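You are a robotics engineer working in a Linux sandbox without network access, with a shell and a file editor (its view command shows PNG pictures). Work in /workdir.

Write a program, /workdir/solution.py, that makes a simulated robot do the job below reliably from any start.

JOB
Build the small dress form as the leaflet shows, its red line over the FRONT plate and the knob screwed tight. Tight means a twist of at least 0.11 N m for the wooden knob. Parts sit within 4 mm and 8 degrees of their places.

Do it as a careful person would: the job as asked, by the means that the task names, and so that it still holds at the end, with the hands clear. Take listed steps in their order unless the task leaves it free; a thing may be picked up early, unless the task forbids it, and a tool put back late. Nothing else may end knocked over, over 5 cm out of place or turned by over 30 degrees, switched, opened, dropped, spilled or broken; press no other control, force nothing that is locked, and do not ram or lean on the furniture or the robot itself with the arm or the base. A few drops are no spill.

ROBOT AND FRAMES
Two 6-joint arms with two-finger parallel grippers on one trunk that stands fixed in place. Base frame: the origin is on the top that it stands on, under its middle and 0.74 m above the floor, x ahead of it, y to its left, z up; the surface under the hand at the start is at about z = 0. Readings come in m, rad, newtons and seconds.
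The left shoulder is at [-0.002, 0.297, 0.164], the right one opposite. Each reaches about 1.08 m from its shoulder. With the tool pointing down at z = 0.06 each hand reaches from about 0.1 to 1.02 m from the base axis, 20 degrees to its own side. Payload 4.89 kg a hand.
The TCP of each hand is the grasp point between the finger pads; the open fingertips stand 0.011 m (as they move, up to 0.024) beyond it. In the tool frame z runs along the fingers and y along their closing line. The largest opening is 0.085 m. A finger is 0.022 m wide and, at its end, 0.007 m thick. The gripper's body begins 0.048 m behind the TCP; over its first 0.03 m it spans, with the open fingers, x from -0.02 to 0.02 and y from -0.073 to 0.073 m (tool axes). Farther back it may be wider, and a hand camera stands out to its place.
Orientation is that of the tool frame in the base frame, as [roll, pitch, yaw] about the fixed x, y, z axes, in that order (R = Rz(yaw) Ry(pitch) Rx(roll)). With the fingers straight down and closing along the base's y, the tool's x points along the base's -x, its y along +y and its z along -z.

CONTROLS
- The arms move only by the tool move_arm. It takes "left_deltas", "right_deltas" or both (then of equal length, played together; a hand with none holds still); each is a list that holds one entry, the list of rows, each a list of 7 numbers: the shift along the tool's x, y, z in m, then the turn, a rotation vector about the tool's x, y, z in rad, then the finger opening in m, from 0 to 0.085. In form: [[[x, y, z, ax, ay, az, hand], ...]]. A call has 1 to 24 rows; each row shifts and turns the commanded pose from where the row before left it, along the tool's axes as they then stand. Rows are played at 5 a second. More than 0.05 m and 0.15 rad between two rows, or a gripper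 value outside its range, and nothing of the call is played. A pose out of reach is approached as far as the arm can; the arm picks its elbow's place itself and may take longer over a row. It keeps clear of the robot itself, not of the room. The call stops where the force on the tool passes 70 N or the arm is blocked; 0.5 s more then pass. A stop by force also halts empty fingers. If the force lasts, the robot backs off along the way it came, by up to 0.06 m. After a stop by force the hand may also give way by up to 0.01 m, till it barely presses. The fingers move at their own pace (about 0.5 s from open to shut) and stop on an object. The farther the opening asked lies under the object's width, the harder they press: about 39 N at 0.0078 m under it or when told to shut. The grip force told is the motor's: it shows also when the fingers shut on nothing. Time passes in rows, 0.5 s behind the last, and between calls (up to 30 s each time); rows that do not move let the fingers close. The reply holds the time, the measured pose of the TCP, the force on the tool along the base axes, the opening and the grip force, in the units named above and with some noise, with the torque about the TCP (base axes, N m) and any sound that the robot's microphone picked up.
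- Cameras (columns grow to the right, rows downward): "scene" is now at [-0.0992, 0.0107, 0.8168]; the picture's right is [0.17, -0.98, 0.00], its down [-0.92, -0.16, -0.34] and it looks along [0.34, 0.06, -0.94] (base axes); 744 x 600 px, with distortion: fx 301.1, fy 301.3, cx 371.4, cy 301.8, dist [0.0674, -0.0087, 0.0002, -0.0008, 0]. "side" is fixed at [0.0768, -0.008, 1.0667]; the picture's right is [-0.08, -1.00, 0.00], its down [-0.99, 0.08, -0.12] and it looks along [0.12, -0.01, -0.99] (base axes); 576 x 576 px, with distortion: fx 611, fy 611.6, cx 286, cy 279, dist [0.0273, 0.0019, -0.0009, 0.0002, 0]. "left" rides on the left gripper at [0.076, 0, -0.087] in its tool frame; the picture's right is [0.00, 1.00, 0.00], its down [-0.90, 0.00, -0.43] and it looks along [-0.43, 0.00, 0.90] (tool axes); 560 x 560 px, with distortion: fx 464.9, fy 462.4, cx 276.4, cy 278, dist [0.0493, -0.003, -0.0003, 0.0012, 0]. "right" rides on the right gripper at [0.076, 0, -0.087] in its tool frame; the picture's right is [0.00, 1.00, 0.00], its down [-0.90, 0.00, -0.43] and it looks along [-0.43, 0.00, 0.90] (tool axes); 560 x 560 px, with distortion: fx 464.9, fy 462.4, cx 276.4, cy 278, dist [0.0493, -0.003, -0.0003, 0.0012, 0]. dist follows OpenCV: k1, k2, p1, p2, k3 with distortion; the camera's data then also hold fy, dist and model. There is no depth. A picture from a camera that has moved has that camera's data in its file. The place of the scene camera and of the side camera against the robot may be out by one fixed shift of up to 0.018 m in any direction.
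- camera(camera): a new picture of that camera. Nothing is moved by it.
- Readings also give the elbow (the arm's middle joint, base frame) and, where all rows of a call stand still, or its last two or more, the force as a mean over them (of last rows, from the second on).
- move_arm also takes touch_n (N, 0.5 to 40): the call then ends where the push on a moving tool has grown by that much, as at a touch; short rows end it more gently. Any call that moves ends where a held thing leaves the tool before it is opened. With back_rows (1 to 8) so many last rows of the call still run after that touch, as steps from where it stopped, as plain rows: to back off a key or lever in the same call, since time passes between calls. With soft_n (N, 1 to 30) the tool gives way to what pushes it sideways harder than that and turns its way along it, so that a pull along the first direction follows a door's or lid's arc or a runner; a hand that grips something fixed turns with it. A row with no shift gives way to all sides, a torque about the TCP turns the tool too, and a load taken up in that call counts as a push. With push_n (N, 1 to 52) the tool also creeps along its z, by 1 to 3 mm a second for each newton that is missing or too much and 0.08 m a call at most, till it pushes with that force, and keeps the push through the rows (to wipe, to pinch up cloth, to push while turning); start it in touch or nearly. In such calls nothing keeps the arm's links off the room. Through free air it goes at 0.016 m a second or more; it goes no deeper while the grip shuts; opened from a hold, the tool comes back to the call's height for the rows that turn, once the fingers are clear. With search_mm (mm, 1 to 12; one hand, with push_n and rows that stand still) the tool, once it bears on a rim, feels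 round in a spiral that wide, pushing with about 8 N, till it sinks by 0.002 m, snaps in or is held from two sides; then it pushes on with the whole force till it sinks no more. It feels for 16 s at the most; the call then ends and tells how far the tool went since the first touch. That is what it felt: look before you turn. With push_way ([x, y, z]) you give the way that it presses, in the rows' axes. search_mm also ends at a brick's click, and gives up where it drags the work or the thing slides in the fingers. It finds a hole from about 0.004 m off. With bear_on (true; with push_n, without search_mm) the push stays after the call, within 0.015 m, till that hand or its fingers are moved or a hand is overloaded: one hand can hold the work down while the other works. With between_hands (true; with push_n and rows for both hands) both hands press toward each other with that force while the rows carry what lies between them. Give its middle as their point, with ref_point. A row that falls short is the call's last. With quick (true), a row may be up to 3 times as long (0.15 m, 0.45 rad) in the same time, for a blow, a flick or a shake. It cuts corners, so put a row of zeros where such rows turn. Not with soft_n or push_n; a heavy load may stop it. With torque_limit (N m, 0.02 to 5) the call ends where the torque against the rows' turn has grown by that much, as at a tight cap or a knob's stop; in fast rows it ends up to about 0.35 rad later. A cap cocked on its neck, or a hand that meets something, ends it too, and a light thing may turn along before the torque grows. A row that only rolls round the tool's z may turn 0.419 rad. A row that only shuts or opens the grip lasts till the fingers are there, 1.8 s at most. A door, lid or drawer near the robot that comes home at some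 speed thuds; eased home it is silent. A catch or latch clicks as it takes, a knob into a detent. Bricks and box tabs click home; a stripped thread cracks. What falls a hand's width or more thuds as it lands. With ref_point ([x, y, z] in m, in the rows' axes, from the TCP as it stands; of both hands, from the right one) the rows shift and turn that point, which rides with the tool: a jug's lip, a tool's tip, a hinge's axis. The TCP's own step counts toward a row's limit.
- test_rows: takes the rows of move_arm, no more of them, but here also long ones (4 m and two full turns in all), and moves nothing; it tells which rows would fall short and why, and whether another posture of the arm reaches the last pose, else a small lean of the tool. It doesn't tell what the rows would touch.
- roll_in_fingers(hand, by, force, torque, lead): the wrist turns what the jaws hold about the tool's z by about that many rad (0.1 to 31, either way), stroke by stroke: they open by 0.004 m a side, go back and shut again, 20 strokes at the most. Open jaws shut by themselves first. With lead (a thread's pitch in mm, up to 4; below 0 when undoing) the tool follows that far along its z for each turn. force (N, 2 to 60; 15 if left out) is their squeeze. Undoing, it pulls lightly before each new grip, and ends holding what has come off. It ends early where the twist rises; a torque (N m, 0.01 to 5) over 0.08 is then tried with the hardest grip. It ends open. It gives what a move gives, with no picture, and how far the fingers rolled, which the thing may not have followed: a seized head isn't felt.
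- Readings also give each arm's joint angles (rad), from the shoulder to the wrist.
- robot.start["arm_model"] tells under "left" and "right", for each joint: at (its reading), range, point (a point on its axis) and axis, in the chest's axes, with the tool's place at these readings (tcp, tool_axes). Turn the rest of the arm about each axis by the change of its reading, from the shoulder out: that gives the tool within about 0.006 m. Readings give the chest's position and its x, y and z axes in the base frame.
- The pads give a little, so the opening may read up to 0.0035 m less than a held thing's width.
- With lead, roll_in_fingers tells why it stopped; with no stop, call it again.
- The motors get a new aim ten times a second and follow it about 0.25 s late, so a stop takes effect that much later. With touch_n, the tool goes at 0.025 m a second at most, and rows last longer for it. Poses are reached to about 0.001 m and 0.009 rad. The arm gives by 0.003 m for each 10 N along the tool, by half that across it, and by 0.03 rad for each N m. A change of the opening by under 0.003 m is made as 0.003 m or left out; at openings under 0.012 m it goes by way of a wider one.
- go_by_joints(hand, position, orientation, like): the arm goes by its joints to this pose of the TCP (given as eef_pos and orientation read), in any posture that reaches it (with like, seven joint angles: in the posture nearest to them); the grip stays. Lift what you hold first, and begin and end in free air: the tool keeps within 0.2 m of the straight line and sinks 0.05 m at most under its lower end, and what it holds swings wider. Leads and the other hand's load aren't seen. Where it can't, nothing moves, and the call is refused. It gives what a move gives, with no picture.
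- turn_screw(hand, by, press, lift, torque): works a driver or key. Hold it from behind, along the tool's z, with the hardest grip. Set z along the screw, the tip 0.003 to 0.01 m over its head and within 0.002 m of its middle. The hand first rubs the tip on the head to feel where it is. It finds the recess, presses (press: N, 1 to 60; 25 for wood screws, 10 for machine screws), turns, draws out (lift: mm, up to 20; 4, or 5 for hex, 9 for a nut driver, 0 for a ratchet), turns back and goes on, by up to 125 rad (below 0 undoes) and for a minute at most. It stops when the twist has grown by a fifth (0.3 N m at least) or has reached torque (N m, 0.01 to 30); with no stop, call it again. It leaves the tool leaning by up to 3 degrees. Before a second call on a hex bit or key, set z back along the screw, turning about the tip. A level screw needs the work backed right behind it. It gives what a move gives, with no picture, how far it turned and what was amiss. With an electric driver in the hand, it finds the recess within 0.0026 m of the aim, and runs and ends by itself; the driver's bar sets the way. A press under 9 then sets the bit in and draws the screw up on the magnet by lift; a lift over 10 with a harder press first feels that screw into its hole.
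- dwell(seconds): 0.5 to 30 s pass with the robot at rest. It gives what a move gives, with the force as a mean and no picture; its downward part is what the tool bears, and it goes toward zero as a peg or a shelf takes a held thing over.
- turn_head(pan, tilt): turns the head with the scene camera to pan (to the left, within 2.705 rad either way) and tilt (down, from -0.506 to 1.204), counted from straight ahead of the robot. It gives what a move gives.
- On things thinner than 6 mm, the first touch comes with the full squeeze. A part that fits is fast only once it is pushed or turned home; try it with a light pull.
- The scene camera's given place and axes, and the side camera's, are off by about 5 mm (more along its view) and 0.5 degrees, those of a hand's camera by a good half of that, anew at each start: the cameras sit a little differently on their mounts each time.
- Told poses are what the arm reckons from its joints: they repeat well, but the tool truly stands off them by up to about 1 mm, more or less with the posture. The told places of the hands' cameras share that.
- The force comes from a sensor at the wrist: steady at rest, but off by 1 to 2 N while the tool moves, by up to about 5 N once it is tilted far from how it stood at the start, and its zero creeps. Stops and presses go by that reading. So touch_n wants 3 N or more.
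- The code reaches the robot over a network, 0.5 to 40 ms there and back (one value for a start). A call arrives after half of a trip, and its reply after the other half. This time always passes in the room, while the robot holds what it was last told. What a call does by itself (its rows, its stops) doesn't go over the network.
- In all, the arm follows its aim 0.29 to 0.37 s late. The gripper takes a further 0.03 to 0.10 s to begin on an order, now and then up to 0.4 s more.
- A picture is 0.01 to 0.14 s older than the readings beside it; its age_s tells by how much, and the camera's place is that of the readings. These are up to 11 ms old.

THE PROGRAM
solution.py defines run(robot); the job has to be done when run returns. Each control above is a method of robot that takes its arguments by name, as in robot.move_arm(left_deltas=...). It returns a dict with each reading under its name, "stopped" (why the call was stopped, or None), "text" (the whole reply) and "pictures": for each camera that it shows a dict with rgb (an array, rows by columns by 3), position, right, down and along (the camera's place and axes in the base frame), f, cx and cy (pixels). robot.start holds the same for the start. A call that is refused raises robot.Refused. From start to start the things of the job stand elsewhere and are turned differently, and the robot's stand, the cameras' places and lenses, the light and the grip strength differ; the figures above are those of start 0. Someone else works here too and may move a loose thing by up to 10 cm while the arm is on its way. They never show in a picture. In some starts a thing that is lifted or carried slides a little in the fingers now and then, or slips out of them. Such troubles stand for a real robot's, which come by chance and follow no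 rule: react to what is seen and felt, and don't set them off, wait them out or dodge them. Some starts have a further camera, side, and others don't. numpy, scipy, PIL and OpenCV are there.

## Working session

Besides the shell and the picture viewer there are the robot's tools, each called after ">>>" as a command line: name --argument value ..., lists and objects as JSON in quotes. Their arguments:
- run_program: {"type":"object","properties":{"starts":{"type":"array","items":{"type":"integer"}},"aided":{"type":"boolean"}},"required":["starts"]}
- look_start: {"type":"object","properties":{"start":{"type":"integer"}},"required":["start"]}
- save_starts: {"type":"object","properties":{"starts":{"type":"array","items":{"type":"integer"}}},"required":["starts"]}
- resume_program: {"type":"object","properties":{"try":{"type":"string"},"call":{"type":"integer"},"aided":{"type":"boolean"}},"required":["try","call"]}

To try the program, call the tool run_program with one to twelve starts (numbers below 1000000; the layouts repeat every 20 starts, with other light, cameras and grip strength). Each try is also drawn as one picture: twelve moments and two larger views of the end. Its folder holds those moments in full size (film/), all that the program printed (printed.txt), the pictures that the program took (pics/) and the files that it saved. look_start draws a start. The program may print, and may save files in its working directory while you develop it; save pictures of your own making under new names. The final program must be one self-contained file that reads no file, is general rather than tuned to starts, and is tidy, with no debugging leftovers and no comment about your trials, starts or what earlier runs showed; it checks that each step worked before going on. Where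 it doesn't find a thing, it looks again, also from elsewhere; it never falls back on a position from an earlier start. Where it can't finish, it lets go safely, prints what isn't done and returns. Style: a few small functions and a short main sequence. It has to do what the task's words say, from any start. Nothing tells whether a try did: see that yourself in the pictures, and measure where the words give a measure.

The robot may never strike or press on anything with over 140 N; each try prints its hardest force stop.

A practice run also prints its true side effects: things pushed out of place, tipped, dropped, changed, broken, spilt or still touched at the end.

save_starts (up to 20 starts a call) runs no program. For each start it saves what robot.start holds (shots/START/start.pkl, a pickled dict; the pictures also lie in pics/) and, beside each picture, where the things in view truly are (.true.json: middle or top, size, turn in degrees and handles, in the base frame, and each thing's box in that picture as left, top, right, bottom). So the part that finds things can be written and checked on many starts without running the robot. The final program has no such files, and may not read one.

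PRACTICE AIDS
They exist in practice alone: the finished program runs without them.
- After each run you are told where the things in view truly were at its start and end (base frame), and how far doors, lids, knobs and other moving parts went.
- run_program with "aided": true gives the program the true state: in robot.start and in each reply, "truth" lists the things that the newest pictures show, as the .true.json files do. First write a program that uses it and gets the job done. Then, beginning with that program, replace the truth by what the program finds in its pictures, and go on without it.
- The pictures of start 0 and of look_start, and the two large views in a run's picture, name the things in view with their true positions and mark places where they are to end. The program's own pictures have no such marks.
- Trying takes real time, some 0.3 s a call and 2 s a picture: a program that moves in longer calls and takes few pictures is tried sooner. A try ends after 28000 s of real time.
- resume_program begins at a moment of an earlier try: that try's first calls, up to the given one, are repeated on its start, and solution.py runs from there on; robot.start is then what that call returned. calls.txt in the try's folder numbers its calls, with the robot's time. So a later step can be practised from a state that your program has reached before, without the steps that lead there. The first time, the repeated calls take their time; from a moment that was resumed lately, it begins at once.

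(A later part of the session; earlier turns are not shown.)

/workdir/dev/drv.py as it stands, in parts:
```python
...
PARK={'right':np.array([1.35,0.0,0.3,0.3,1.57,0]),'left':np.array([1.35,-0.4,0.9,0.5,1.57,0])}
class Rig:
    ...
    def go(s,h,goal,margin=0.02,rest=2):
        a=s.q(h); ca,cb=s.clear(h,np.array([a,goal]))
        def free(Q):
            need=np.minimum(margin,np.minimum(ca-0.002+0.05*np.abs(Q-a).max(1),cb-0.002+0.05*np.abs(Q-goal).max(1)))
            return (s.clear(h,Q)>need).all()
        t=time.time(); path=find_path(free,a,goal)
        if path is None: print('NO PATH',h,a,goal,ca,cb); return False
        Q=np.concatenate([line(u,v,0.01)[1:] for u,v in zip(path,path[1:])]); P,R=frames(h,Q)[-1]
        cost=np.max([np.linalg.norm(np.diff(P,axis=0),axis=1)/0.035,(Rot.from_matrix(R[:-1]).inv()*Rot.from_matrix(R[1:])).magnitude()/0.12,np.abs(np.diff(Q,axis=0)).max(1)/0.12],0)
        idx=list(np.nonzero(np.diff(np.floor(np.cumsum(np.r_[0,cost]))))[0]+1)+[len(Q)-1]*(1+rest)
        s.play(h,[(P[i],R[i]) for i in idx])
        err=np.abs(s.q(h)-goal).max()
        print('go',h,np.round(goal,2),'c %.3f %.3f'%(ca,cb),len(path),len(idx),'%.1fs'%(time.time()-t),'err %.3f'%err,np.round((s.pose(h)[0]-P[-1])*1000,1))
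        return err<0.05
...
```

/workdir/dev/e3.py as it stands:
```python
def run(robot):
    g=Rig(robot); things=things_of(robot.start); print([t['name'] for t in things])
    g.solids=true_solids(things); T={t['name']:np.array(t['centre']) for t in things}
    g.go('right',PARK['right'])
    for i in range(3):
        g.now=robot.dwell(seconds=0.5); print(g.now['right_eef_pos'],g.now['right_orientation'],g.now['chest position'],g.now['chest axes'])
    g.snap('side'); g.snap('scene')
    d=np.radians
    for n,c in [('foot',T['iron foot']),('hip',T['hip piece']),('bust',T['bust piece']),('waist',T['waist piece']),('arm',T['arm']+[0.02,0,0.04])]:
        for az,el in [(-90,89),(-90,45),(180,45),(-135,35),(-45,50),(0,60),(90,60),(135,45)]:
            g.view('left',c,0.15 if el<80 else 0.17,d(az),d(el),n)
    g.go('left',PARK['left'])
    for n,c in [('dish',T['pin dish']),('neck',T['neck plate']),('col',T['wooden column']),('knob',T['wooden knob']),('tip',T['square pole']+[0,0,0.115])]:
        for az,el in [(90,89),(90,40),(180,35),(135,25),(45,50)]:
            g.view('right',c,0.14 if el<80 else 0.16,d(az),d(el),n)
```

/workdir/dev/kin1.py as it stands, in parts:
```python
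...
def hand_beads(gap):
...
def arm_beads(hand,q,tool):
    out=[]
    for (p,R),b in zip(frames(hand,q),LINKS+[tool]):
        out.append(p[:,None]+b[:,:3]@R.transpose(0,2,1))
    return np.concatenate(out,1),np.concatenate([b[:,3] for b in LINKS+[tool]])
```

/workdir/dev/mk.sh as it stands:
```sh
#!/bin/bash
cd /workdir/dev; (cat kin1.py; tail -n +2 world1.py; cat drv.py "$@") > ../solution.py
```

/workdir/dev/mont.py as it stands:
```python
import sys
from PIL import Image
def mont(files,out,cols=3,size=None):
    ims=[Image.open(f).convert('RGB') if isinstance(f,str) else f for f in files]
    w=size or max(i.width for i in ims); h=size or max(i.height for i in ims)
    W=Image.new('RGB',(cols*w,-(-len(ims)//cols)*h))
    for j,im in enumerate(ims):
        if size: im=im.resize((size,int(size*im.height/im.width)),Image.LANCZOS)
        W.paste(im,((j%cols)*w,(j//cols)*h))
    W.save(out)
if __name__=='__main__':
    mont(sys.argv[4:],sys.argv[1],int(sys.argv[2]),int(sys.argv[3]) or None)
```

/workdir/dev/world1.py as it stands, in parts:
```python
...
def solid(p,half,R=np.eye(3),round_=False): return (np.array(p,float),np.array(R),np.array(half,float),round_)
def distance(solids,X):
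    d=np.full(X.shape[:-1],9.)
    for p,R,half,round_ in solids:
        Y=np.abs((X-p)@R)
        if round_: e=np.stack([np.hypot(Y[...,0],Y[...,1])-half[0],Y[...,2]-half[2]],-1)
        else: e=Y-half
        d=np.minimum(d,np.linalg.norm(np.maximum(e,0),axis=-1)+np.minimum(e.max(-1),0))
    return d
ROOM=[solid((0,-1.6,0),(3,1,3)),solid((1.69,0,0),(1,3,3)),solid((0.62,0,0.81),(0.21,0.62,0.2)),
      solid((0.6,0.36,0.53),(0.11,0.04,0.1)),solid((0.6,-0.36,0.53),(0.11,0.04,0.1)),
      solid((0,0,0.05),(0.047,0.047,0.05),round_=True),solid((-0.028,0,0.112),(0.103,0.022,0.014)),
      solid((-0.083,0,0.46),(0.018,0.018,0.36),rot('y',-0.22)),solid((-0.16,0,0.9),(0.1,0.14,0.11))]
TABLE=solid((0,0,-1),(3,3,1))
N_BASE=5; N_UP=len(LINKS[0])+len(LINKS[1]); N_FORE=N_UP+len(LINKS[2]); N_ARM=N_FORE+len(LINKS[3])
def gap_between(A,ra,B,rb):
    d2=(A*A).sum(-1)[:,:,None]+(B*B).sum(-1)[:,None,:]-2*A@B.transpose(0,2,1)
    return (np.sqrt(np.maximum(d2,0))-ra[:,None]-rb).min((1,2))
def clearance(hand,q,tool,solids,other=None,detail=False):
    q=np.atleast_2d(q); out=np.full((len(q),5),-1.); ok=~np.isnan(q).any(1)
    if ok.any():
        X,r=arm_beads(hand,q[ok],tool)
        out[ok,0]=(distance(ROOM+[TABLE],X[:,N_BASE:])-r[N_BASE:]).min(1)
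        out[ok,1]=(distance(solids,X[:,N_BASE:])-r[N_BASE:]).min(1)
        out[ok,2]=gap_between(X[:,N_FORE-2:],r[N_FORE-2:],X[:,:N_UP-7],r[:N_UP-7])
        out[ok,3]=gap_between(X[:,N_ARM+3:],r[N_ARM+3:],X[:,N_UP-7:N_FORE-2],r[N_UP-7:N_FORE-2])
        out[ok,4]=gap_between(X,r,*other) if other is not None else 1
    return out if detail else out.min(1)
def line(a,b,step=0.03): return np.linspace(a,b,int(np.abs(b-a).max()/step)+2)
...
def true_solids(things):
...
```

```bash
cd /workdir/dev; python3 - <<'EOF'
s=open('drv.py').read()
s=s.replace("line(u,v,0.01)[1:]","line(u,v,0.004)[1:]")
open('drv.py','w').write(s)
s=open('world1.py').read()
a=s.index('def distance'); b=s.index('ROOM=')
s=s[:a]+'''def distance(solids,X,r,cap=0.06):
    """least gap between each set of beads X (n, m, 3) and the solids"""
    d=np.full(len(X),cap); lo=X.min(0)-(r+cap)[:,None]; hi=X.max(0)+(r+cap)[:,None]
    for p,R,half,round_ in solids:
        ext=np.abs(R)@half; near=((lo<p+ext)&(hi>p-ext)).all(1)
        if not near.any(): continue
        x,y,z=np.abs(R.T@(X[:,near].reshape(-1,3)-p).T)
        x,y,z=(np.hypot(x,y)-half[0],-9,z-half[2]) if round_ else (x-half[0],y-half[1],z-half[2])
        e=np.sqrt(np.maximum(x,0)**2+np.maximum(y,0)**2+np.maximum(z,0)**2)+np.minimum(np.maximum(np.maximum(x,y),z),0)
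        d=np.minimum(d,(e.reshape(len(X),-1)-r[near]).min(1))
    return d
'''+s[b:]
s=s.replace("(distance(ROOM+[TABLE],X[:,N_BASE:])-r[N_BASE:]).min(1)","distance(ROOM+[TABLE],X[:,N_BASE:],r[N_BASE:])")
s=s.replace("(distance(solids,X[:,N_BASE:])-r[N_BASE:]).min(1)","distance(solids,X[:,N_BASE:],r[N_BASE:])")
a=s.index('def gap_between'); b=s.index('def clearance')
s=s[:a]+'''def gap_between(A,ra,B,rb,cap=0.06):
    lo=lambda X,r:X.min(0)-r[:,None]
    hi=lambda X,r:X.max(0)+r[:,None]
    near=((lo(A,ra+cap)[:,None]<hi(B,rb))&(hi(A,ra+cap)[:,None]>lo(B,rb))).all(-1)
    i,j=np.nonzero(near)
    if not len(i): return np.full(len(A),cap)
    D=A[:,i]-B[:,j]
    return np.minimum((np.sqrt(np.einsum('nmk,nmk->nm',D,D))-ra[i]-rb[j]).min(1),cap)
'''+s[b:]
open('world1.py','w').write(s)
EOF
./mk.sh e3.py; cat > t.py <<'EOF'
import json,time
from world1 import *
exec(open('drv.py').read())
things=json.load(open(f'../shots/2/pics/000_side.true.json'))['things']
S=sum(true_solids(things).values(),[])
o=arm_beads('right',PARK['right'],hand_beads(0.085))
Q=line(np.array([0.95,0.23,2.05,1.93,1.43,1.78]),np.array([1.02,0.22,2.04,1.93,1.49,-1.0]))
tool=hand_beads(0.085)
t=time.time()
for i in range(10): c=clearance('left',Q,tool,S,o)
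print(len(Q),(time.time()-t)/10)
t=time.time()
for i in range(10): c=clearance('left',Q[:4],tool,S,o)
print((time.time()-t)/10)
EOF
python3 t.py
```

```text
94 0.0036141633987426757
0.0017201662063598632
```

>>> run_program --starts '[2]' --aided true

```text
start 2: the program ran to its end; ended at 202 s after 98 calls; force stops 0; side effects: none; picture: runs/005_start2/film.png
truly, at the start (base frame, m): iron foot middle [0.141, -0.008, 0.019], turned -81.0 degrees; square pole middle [0.181, 0.293, 0.131], turned -90.0 degrees; pin dish middle [0.164, 0.19, 0.021], turned -90.0 degrees; wooden column middle [0.069, 0.293, 0.029], turned -90.0 degrees; hip piece middle [0.093, -0.167, 0.033], turned -95.0 degrees; waist piece middle [0.082, -0.271, 0.022], turned -95.0 degrees; bust piece middle [0.187, -0.18, 0.046], turned -96.0 degrees; neck plate middle [0.064, 0.225, 0.013], turned -90.0 degrees; arm middle [0.159, -0.302, 0.083], turned -95.0 degrees; arm middle [0.21, -0.307, 0.083], turned -95.0 degrees; wooden knob middle [0.064, 0.159, 0.022], turned -90.0 degrees; dress form leaflet middle [0.388, 0.001, 0.133], turned -84.0 degrees; body parts board middle [0.138, -0.224, 0.067], turned -95.0 degrees
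truly, at the end (base frame, m): iron foot middle [0.141, -0.008, 0.019], turned -81.0 degrees; square pole middle [0.181, 0.293, 0.131], turned -90.0 degrees; pin dish middle [0.164, 0.19, 0.021], turned -90.0 degrees; wooden column middle [0.069, 0.293, 0.029], turned -90.0 degrees; hip piece middle [0.093, -0.167, 0.033], turned -95.0 degrees; waist piece middle [0.082, -0.271, 0.022], turned -95.0 degrees; bust piece middle [0.187, -0.18, 0.046], turned -96.0 degrees; neck plate middle [0.064, 0.225, 0.013], turned -90.0 degrees; arm middle [0.159, -0.302, 0.083], turned -95.0 degrees; arm middle [0.21, -0.307, 0.083], turned -95.0 degrees; wooden knob middle [0.064, 0.159, 0.022], turned -90.0 degrees; stand parts board middle [0.119, 0.225, 0.017], turned -90.0 degrees; dress form leaflet middle [0.4, 0.006, 0.133], turned -84.0 degrees
3 1.18 1.85 1.64 1.17] c 0.022 0.030 2 9 1.2s err 0.003 [ 0.3  0.3 -0.1]
go left [1.07 0.86 0.76 1.29 1.39 1.9 ] c 0.030 0.031 2 10 1.2s err 0.004 [-1.   0.2 -0.1]
go left [0.94 1.1  0.43 0.8  1.02 1.7 ] c 0.031 0.037 2 7 1.1s err 0.004 [ 1.1  0.2 -0.1]
go left [ 1.35 -0.4   0.9   0.5   1.57  0.  ] c 0.038 0.060 5 32 5.2s err 0.003 [0.5 0.2 0. ]
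go right [0.99 0.53 1.63 1.92 1.2  0.94] c 0.008 0.038 4 30 5.5s err 0.006 [-2.5  2.2  0.3]
go right [0.92 0.44 2.09 2.78 0.99 0.08] c 0.035 0.019 3 12 2.0s err 0.007 [0.  0.  0.3]
go right [ 1.05  0.79  1.21  1.38  1.22 -1.56] c 0.020 0.017 4 17 2.4s err 0.005 [-0.2  0.3  0.3]
go right [ 0.9   0.44  2.04  2.57  0.88 -1.43] c 0.018 0.026 4 15 2.2s err 0.005 [ 0.  -1.  -0.1]
go right [ 1.39  0.54  1.79  2.46  2.04 -0.11] c 0.026 0.023 4 14 2.3s err 0.003 [0.4 0.8 0.2]
go right [ 1.57  0.58  1.66  2.26  2.01 -1.57] c 0.023 0.019 3 17 2.7s err 0.002 [-0.2 -0.4 -0. ]
no view neck 1.5707963267948966 0.6981317007977318
no view neck 3.141592653589793 0.6108652381980153
go right [ 1.09  0.5   2.04  2.78  0.92 -1.18] c 0.019 0.015 4 18 2.4s err 0.006 [-0.5 -0.1 -0.5]
go right [1.56 0.62 1.64 2.3  2.06 0.07] c 0.015 0.017 3 20 2.3s err 0.002 [0.3 0.1 0.1]
go right [ 1.5   0.56  1.75  2.65  1.87 -2.42] c 0.017 0.023 3 23 2.2s err 0.007 [ 0.3 -0.4 -0. ]
go right [ 1.33  0.56  1.79  2.76  1.47 -0.22] c 0.022 0.030 2 22 0.6s err 2.092 [-22.  -18.9   3.7]
no view col 3.141592653589793 0.6108652381980153
no view col 2.356194490192345 0.4363323129985824
go right [1.31 0.54 1.88 2.9  1.48 1.24] c 0.023 0.016 4 34 1.1s err 3.544 [-36.6  -3.6  10.2]
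go right [ 1.51  0.57  1.54  1.83  1.9  -0.81] c 0.023 0.040 3 15 2.1s err 0.003 [-0.4 -0.2  1.2]
no view knob 1.5707963267948966 0.6981317007977318
go right [ 1.12  0.44  1.83  2.02  1.11 -2.08] c 0.042 0.033 4 13 1.2s err 0.009 [ 0.5  0.3 -0.2]
go right [ 1.03  0.36  2.22  2.78  0.9  -1.26] c 0.033 0.034 2 9 1.3s err 0.007 [-0.7 -0.7 -0.3]
go right [1.24 0.34 2.27 3.08 1.45 1.18] c 0.033 0.018 3 23 3.0s err 0.006 [ 0.4  0.1 -0.2]
go right [1.02 0.38 1.34 1.82 1.13 1.77] c 0.018 0.055 3 16 1.7s err 0.002 [-0.2  0.2  0.2]
go right [0.88 0.34 1.78 2.54 0.69 0.88] c 0.054 0.043 2 12 1.0s err 0.005 [ 0.5 -0.3 -0. ]
go right [0.86 0.45 1.46 1.61 0.57 2.5 ] c 0.042 0.043 2 21 2.8s err 0.002 [ 0.   0.1 -0.3]
go right [ 0.87  0.72  1.02  0.98  0.55 -0.64] c 0.043 0.038 2 29 3.5s err 0.005 [-0.3  0.2  0.5]
go right [1.25 0.43 1.26 1.93 1.68 0.45] c 0.038 0.044 3 15 1.4s err 0.007 [-0.3  0.1 -0.2]
```

```bash
cd /workdir; cat runs/005_start2/printed.txt | cut -c1-150 | head -64; ls runs/005_start2; cat > dev/t.py <<'EOF'
import pickle,glob
for f in sorted(glob.glob('../runs/005_start2/**/v*.pkl',recursive=True)):
    p=pickle.load(open(f,'rb')); t=p['truth']; t=t['things'] if isinstance(t,dict) else t
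    print(f[-22:],[u['centre'] for u in t if 'leaf' in u['name']],end=' | ')
EOF
cd dev; python3 t.py
```

```text
['iron foot', 'square pole', 'pin dish', 'wooden column', 'hip piece', 'waist piece', 'bust piece', 'neck plate', 'arm', 'arm', 'wooden knob', 'dress 
go right [1.35 0.   0.3  0.3  1.57 0.  ] c 0.039 0.008 3 21 3.2s err 0.007 [ 0.6 -0.3  0.1]
[-0.0231, -0.1803, 0.7216] [-3.14, -0.002, -1.794] [0.0, -0.0001, 0.164] [[1.0, 0.0, 0.0], [0.0, 1.0, 0.0], [0.0, 0.0, 1.0]]
[-0.0231, -0.1803, 0.7216] [-3.14, -0.002, -1.794] [0.0, -0.0001, 0.164] [[1.0, 0.0, 0.0], [0.0, 1.0, 0.0], [0.0, 0.0, 1.0]]
[-0.0231, -0.1803, 0.7216] [-3.14, -0.002, -1.794] [0.0, -0.0001, 0.164] [[1.0, 0.0, 0.0], [0.0, 1.0, 0.0], [0.0, 0.0, 1.0]]
go left [0.99 0.29 1.91 1.78 1.47 0.2 ] c -0.015 0.047 2 12 1.6s err 0.003 [-0.2  0.   0.4]
no view foot -1.5707963267948966 0.7853981633974483
go left [ 0.9   0.13  2.19  2.1   1.3  -2.27] c 0.048 0.037 2 23 2.7s err 0.008 [-0.3 -0.3  0.3]
go left [ 0.72  0.02  2.45  2.44  1.06 -1.64] c 0.037 0.034 2 9 1.5s err 0.007 [ 0.  -0.1 -0.3]
no view foot -0.7853981633974483 0.8726646259971648
go left [1.1  0.09 2.28 2.41 1.64 1.09] c 0.033 0.016 7 25 3.9s err 0.008 [ 0.5 -0.1  0.5]
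go left [0.95 0.23 2.05 1.93 1.43 1.78] c 0.017 0.022 3 11 1.3s err 0.003 [-0.4 -0.   0.2]
go left [ 1.02  0.22  2.04  1.93  1.49 -2.92] c 0.022 0.035 2 42 5.5s err 0.005 [-0.4  0.  -0.9]
go left [ 1.47  0.56  1.51  1.8   1.91 -0.85] c 0.034 0.024 4 20 3.1s err 0.005 [-1.2  1.4  0.2]
go left [ 1.23  0.3   2.11  2.73  1.46 -0.32] c 0.024 0.018 3 23 3.6s err 0.004 [-0.1 -0.5  0.6]
no view hip 3.141592653589793 0.7853981633974483
no view hip -2.356194490192345 0.6108652381980153
no view hip -0.7853981633974483 0.8726646259971648
no view hip 0.0 1.0471975511965976
go left [1.29 0.4  1.79 2.1  1.59 2.86] c 0.018 0.018 5 34 5.5s err 0.002 [-0.   0.3 -0.1]
no view hip 2.356194490192345 0.7853981633974483
go left [ 1.22  0.68  1.23  1.51  1.71 -0.32] c 0.018 0.015 5 30 3.8s err 0.003 [-0.1 -0.9 -0.5]
no view bust -1.5707963267948966 0.7853981633974483
no view bust 3.141592653589793 0.7853981633974483
go left [ 0.86  0.52  1.68  1.86  0.94 -0.97] c 0.015 0.018 3 10 1.5s err 0.008 [-0.   0.6  1.1]
no view bust -0.7853981633974483 0.8726646259971648
no view bust 0.0 1.0471975511965976
no view bust 1.5707963267948966 1.0471975511965976
go left [0.95 0.56 1.52 1.66 1.19 2.55] c 0.018 0.017 3 32 5.0s err 0.006 [ 0.1 -0.1 -0.9]
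go left [1.29 0.45 1.97 2.86 1.45 2.88] c 0.016 0.018 4 16 2.7s err 0.007 [-0.1 -0.3  0.6]
no view waist -1.5707963267948966 0.7853981633974483
no view waist 3.141592653589793 0.7853981633974483
no view waist -2.356194490192345 0.6108652381980153
go left [1.4  0.56 1.67 2.44 1.72 0.6 ] c 0.019 0.019 4 24 3.9s err 0.003 [-0.2 -0.5 -0.4]
no view waist 0.0 1.0471975511965976
no view waist 1.5707963267948966 1.0471975511965976
no view waist 2.356194490192345 0.7853981633974483
go left [1.   0.74 0.97 1.47 1.19 0.95] c 0.019 0.046 5 16 2.5s err 0.007 [0.7 0.9 0.9]
go left [0.96 0.51 1.54 2.25 1.05 0.11] c 0.047 0.034 2 11 1.8s err 0.005 [-0.3 -0.7 -0.5]
go left [ 1.08  1.19  0.12  0.81  1.34 -1.45] c 0.032 0.034 2 16 2.4s err 0.005 [-0.1  0.3  0.3]
go left [ 0.92  0.73  1.11  1.55  0.92 -0.89] c 0.034 0.035 2 11 1.7s err 0.006 [-0.  -0.4 -0.4]
go left [1.19 0.54 1.4  2.18 1.67 0.4 ] c 0.034 0.022 3 13 2.2s err 0.008 [0.3 0.3 0.3]
go left [1.18 0.63 1.18 1.85 1.64 1.17] c 0.022 0.030 2 9 1.2s err 0.003 [ 0.3  0.3 -0.1]
go left [1.07 0.86 0.76 1.29 1.39 1.9 ] c 0.030 0.031 2 10 1.2s err 0.004 [-1.   0.2 -0.1]
go left [0.94 1.1  0.43 0.8  1.02 1.7 ] c 0.031 0.037 2 7 1.1s err 0.004 [ 1.1  0.2 -0.1]
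go left [ 1.35 -0.4   0.9   0.5   1.57  0.  ] c 0.038 0.060 5 32 5.2s err 0.003 [0.5 0.2 0. ]
go right [0.99 0.53 1.63 1.92 1.2  0.94] c 0.008 0.038 4 30 5.5s err 0.006 [-2.5  2.2  0.3]
go right [0.92 0.44 2.09 2.78 0.99 0.08] c 0.035 0.019 3 12 2.0s err 0.007 [0.  0.  0.3]
go right [ 1.05  0.79  1.21  1.38  1.22 -1.56] c 0.020 0.017 4 17 2.4s err 0.005 [-0.2  0.3  0.3]
go right [ 0.9   0.44  2.04  2.57  0.88 -1.43] c 0.018 0.026 4 15 2.2s err 0.005 [ 0.  -1.  -0.1]
go right [ 1.39  0.54  1.79  2.46  2.04 -0.11] c 0.026 0.023 4 14 2.3s err 0.003 [0.4 0.8 0.2]
go right [ 1.57  0.58  1.66  2.26  2.01 -1.57] c 0.023 0.019 3 17 2.7s err 0.002 [-0.2 -0.4 -0. ]
no view neck 1.5707963267948966 0.6981317007977318
no view neck 3.141592653589793 0.6108652381980153
go right [ 1.09  0.5   2.04  2.78  0.92 -1.18] c 0.019 0.015 4 18 2.4s err 0.006 [-0.5 -0.1 -0.5]
go right [1.56 0.62 1.64 2.3  2.06 0.07] c 0.015 0.017 3 20 2.3s err 0.002 [0.3 0.1 0.1]
go right [ 1.5   0.56  1.75  2.65  1.87 -2.42] c 0.017 0.023 3 23 2.2s err 0.007 [ 0.3 -0.4 -0. ]
go right [ 1.33  0.56  1.79  2.76  1.47 -0.22] c 0.022 0.030 2 22 0.6s err 2.092 [-22.  -18.9   3.7]
no view col 3.141592653589793 0.6108652381980153
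no view col 2.356194490192345 0.4363323129985824
go right [1.31 0.54 1.88 2.9  1.48 1.24] c 0.023 0.016 4 34 1.1s err 3.544 [-36.6  -3.6  10.2]
go right [ 1.51  0.57  1.54  1.83  1.9  -0.81] c 0.023 0.040 3 15 2.1s err 0.003 [-0.4 -0.2  1.2]
no view knob 1.5707963267948966 0.6981317007977318
go right [ 1.12  0.44  1.83  2.02  1.11 -2.08] c 0.042 0.033 4 13 1.2s err 0.009 [ 0.5  0.3 -0.2]
calls.txt
film
film.png
pics
printed.txt
solution.py
v001_side_.pkl
v002_scene_.pkl
v003_left_foot.pkl
v004_left_foot.pkl
v005_left_foot.pkl
v006_left_foot.pkl
v007_left_foot.pkl
v008_left_foot.pkl
v009_left_hip.pkl
v010_left_hip.pkl
v011_left_hip.pkl
v012_left_bust.pkl
v013_left_bust.pkl
v014_left_bust.pkl
v015_left_waist.pkl
v016_left_waist.pkl
v017_left_arm.pkl
v018_left_arm.pkl
v019_left_arm.pkl
v020_left_arm.pkl
v021_left_arm.pkl
v022_left_arm.pkl
v023_left_arm.pkl
v024_left_arm.pkl
v025_right_dish.pkl
v026_right_dish.pkl
v027_right_dish.pkl
v028_right_dish.pkl
v029_right_dish.pkl
v030_right_neck.pkl
v031_right_neck.pkl
v032_right_neck.pkl
v033_right_col.pkl
v034_right_knob.pkl
v035_right_knob.pkl
v036_right_knob.pkl
v037_right_knob.pkl
v038_right_tip.pkl
v039_right_tip.pkl
v040_right_tip.pkl
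v041_right_tip.pkl
v042_right_tip.pkl
_start2/v001_side_.pkl [[0.388, 0.001, 0.133]] | start2/v002_scene_.pkl [[0.388, 0.001, 0.133]] | rt2/v003_left_foot.pkl [[0.388, 0.001, 0.133]] | rt2/v004_left_foot.pkl [[0.388, 0.001, 0.133]] | rt2/v005_left_foot.pkl [[0.388, 0.001, 0.133]] | rt2/v006_left_foot.pkl [[0.388, 0.001, 0.133]] | rt2/v007_left_foot.pkl [[0.388, 0.001, 0.133]] | rt2/v008_left_foot.pkl [[0.388, 0.001, 0.133]] | art2/v009_left_hip.pkl [[0.388, 0.001, 0.133]] | art2/v010_left_hip.pkl [[0.388, 0.001, 0.133]] | art2/v011_left_hip.pkl [[0.388, 0.001, 0.133]] | rt2/v012_left_bust.pkl [[0.388, 0.001, 0.133]] | rt2/v013_left_bust.pkl [[0.399, 0.005, 0.133]] | rt2/v014_left_bust.pkl [[0.399, 0.005, 0.133]] | t2/v015_left_waist.pkl [[0.399, 0.005, 0.133]] | t2/v016_left_waist.pkl [[0.399, 0.005, 0.133]] | art2/v017_left_arm.pkl [[0.399, 0.005, 0.133]] | art2/v018_left_arm.pkl [[0.399, 0.005, 0.133]] | art2/v019_left_arm.pkl [[0.399, 0.005, 0.133]] | art2/v020_left_arm.pkl [[0.399, 0.005, 0.133]] | art2/v021_left_arm.pkl [[0.399, 0.005, 0.133]] | art2/v022_left_arm.pkl [[0.399, 0.005, 0.133]] | art2/v023_left_arm.pkl [[0.399, 0.005, 0.133]] | art2/v024_left_arm.pkl [[0.399, 0.005, 0.133]] | t2/v025_right_dish.pkl [[0.399, 0.005, 0.133]] | t2/v026_right_dish.pkl [[0.399, 0.005, 0.133]] | t2/v027_right_dish.pkl [[0.4, 0.006, 0.133]] | t2/v028_right_dish.pkl [[0.4, 0.006, 0.133]] | t2/v029_right_dish.pkl [[0.4, 0.006, 0.133]] | t2/v030_right_neck.pkl [[0.4, 0.006, 0.133]] | t2/v031_right_neck.pkl [[0.4, 0.006, 0.133]] | t2/v032_right_neck.pkl [[0.4, 0.006, 0.133]] | rt2/v033_right_col.pkl [[0.4, 0.006, 0.133]] | t2/v034_right_knob.pkl [[0.4, 0.006, 0.133]] | t2/v035_right_knob.pkl [[0.4, 0.006, 0.133]] | t2/v036_right_knob.pkl [[0.4, 0.006, 0.133]] | t2/v037_right_knob.pkl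 [[0.4, 0.006, 0.133]] | rt2/v038_right_tip.pkl [[0.4, 0.006, 0.133]] | rt2/v039_right_tip.pkl [[0.4, 0.006, 0.133]] | rt2/v040_right_tip.pkl [[0.4, 0.006, 0.133]] | rt2/v041_right_tip.pkl [[0.4, 0.006, 0.133]] | rt2/v042_right_tip.pkl [[0.4, 0.006, 0.133]] | 
```

```bash
cd /workdir/dev; cat > show.py <<'EOF'
import pickle,glob,sys,cv2,numpy as np
from mont import *
def load(run,n): return pickle.load(open(glob.glob(f'/workdir/runs/{run:03d}_*/v{n:03d}*.pkl')[0],'rb'))
def upright(p):
    im=Image.fromarray(p['rgb']); a=np.degrees(np.arctan2(p['right'][2],-p['down'][2]))
    return im.rotate(90*round(a/90))
if __name__=='__main__':
    run=int(sys.argv[1]); cols=int(sys.argv[2]); ims=[]
    for n in map(int,sys.argv[3:]):
        im=np.array(upright(load(run,n))); cv2.putText(im,str(n),(5,25),0,0.9,(255,255,0),2); ims.append(Image.fromarray(im))
    mont(ims,'../pics/a.png',cols)
EOF
python3 show.py 5 3 3 4 5 9 10 12 13 14 16; cp ../pics/a.png ../pics/b.png; python3 show.py 5 3 17 18 19 20 21 22 23 24 15
```

```text
(no output)
```

View /workdir/pics/b.png

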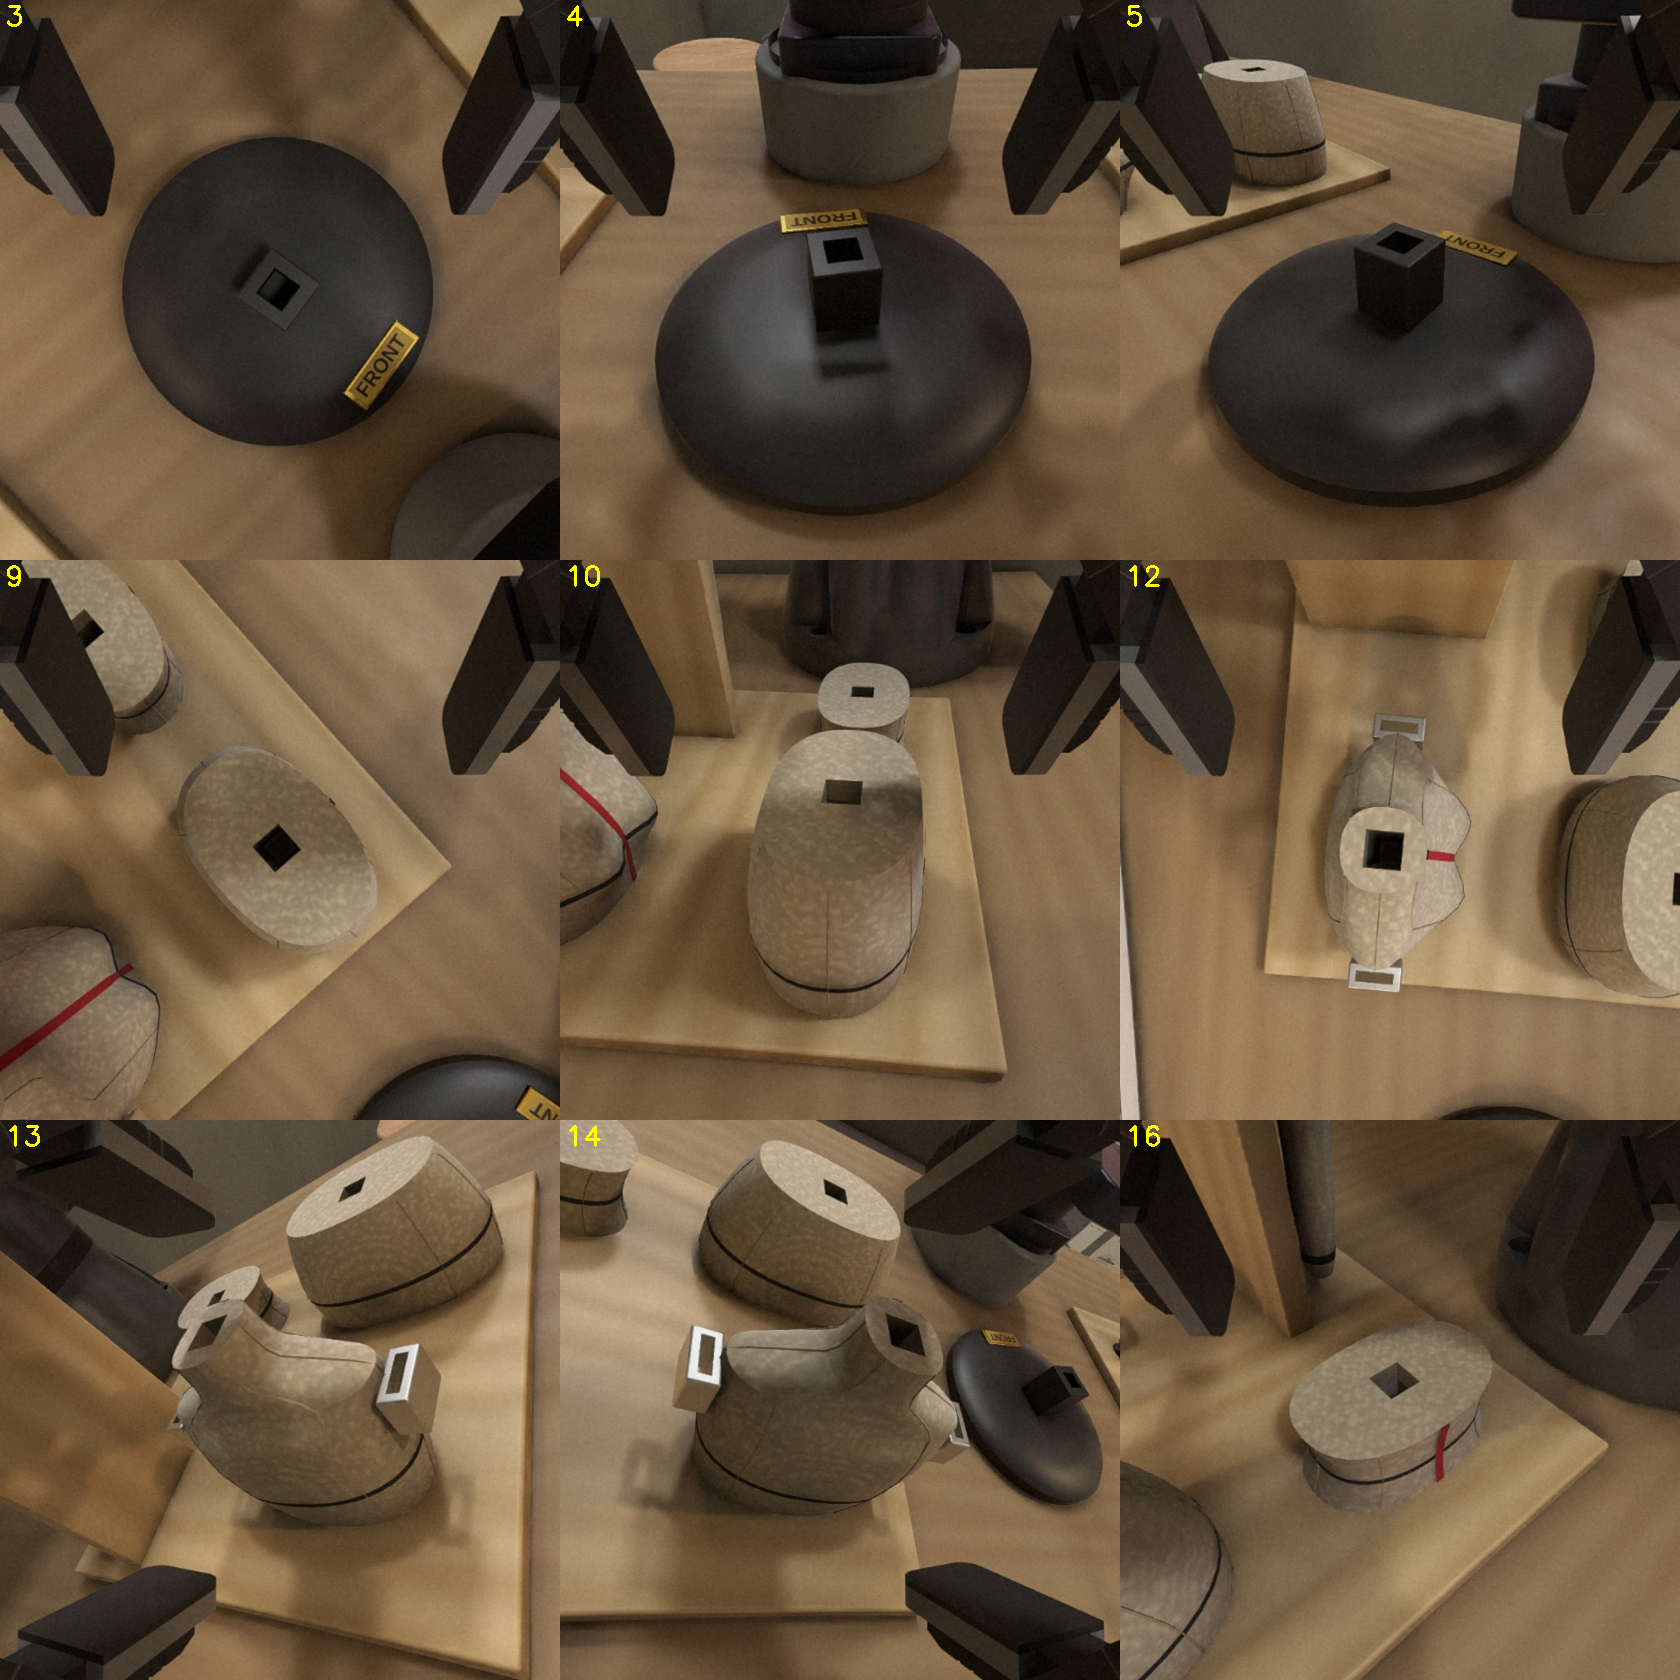

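View /workdir/pics/a.png

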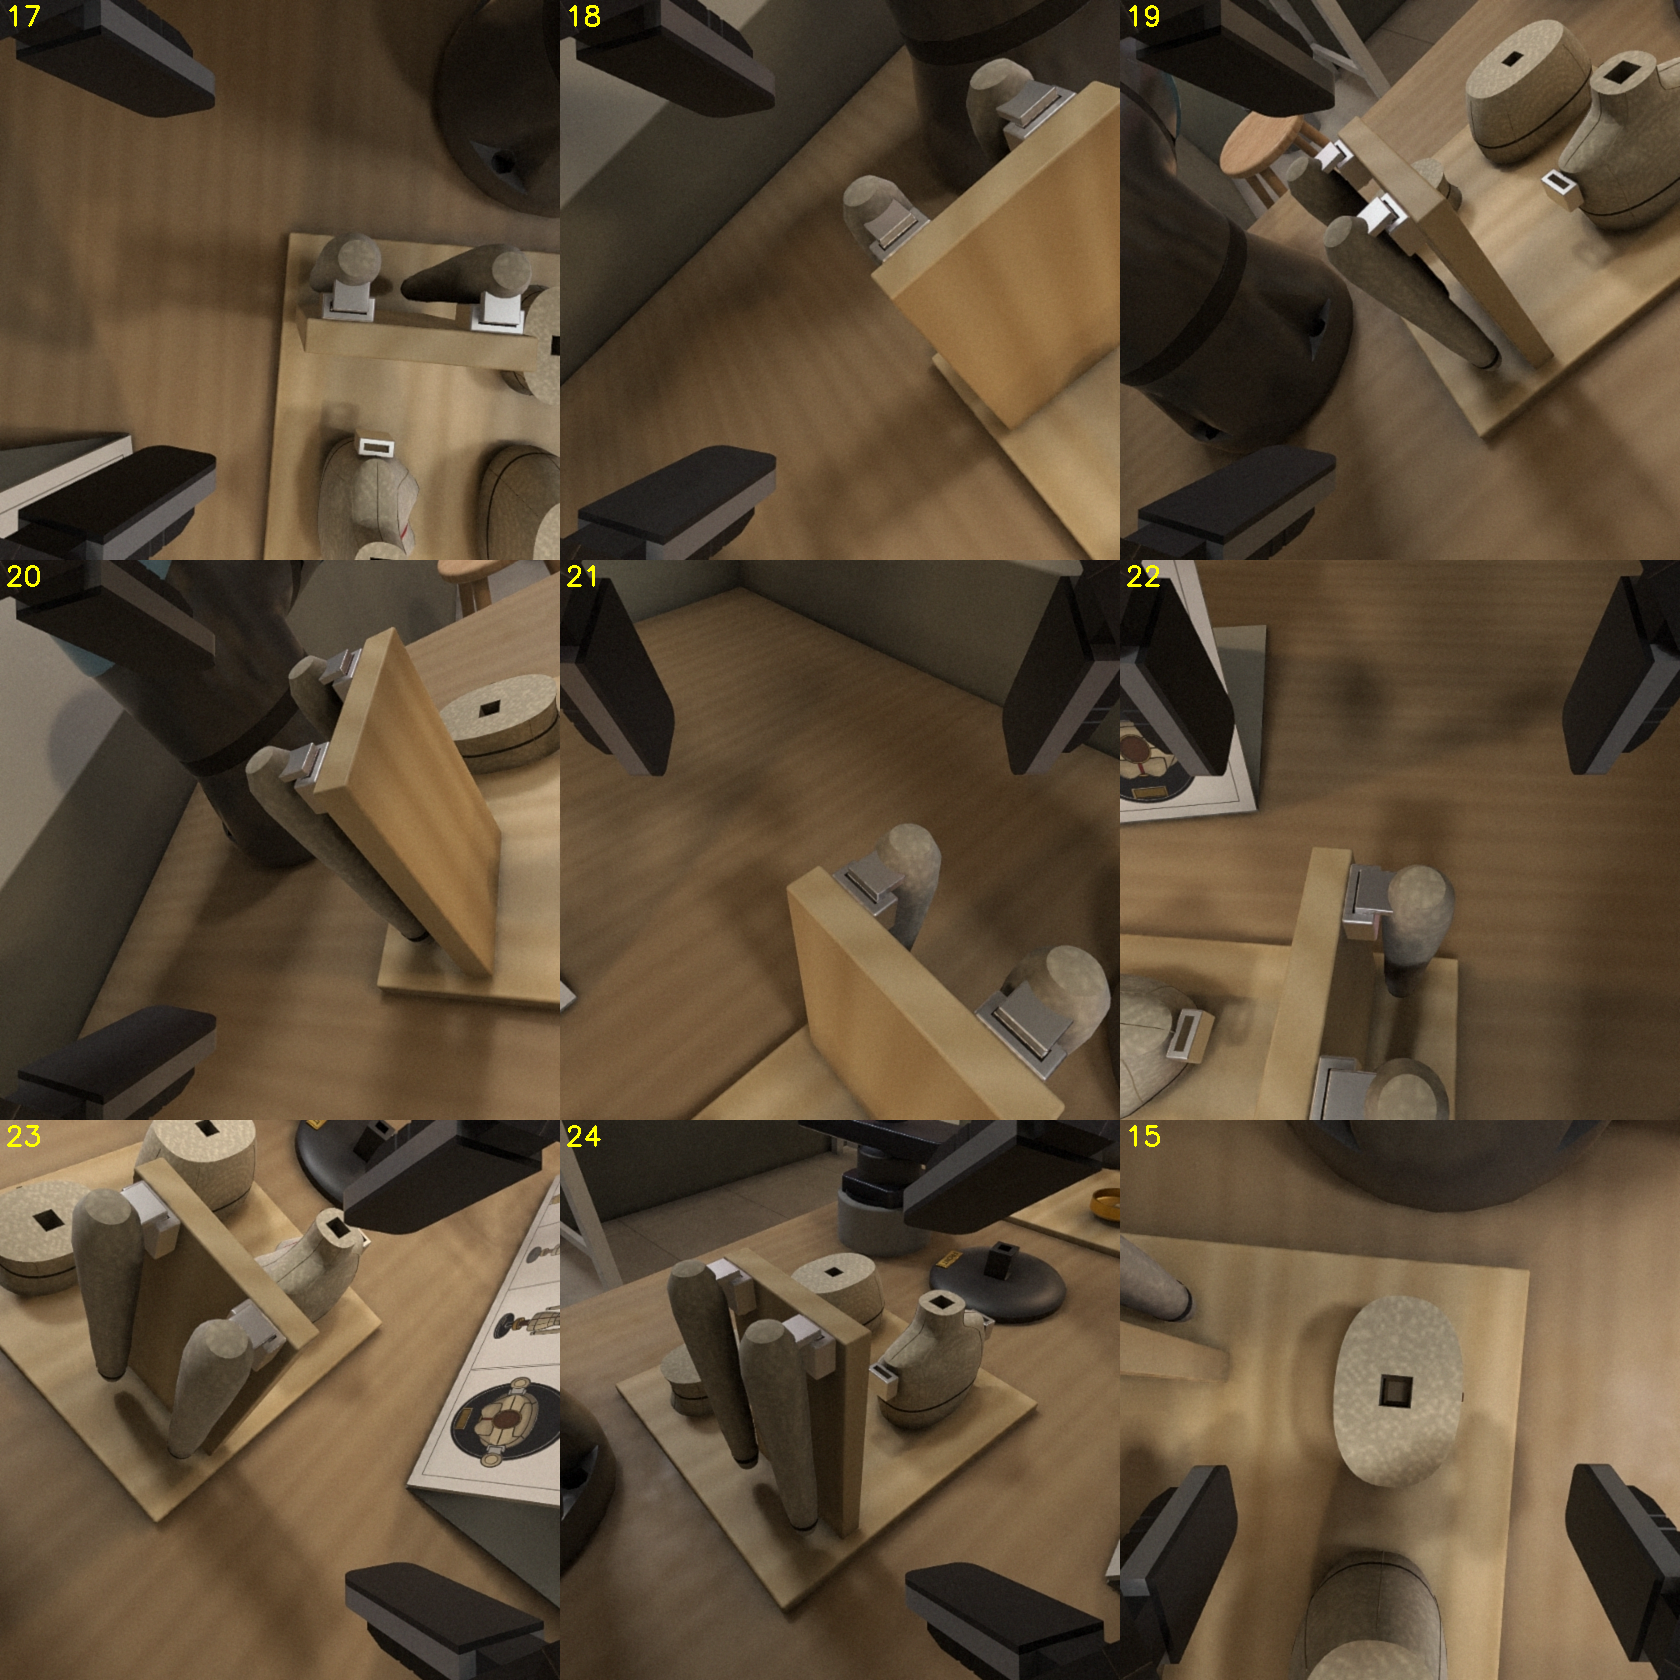

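```bash
cd /workdir/dev; python3 show.py 5 4 25 26 28 30 31 33 34 36 38 39 41 40
```

```text
(no output)
```

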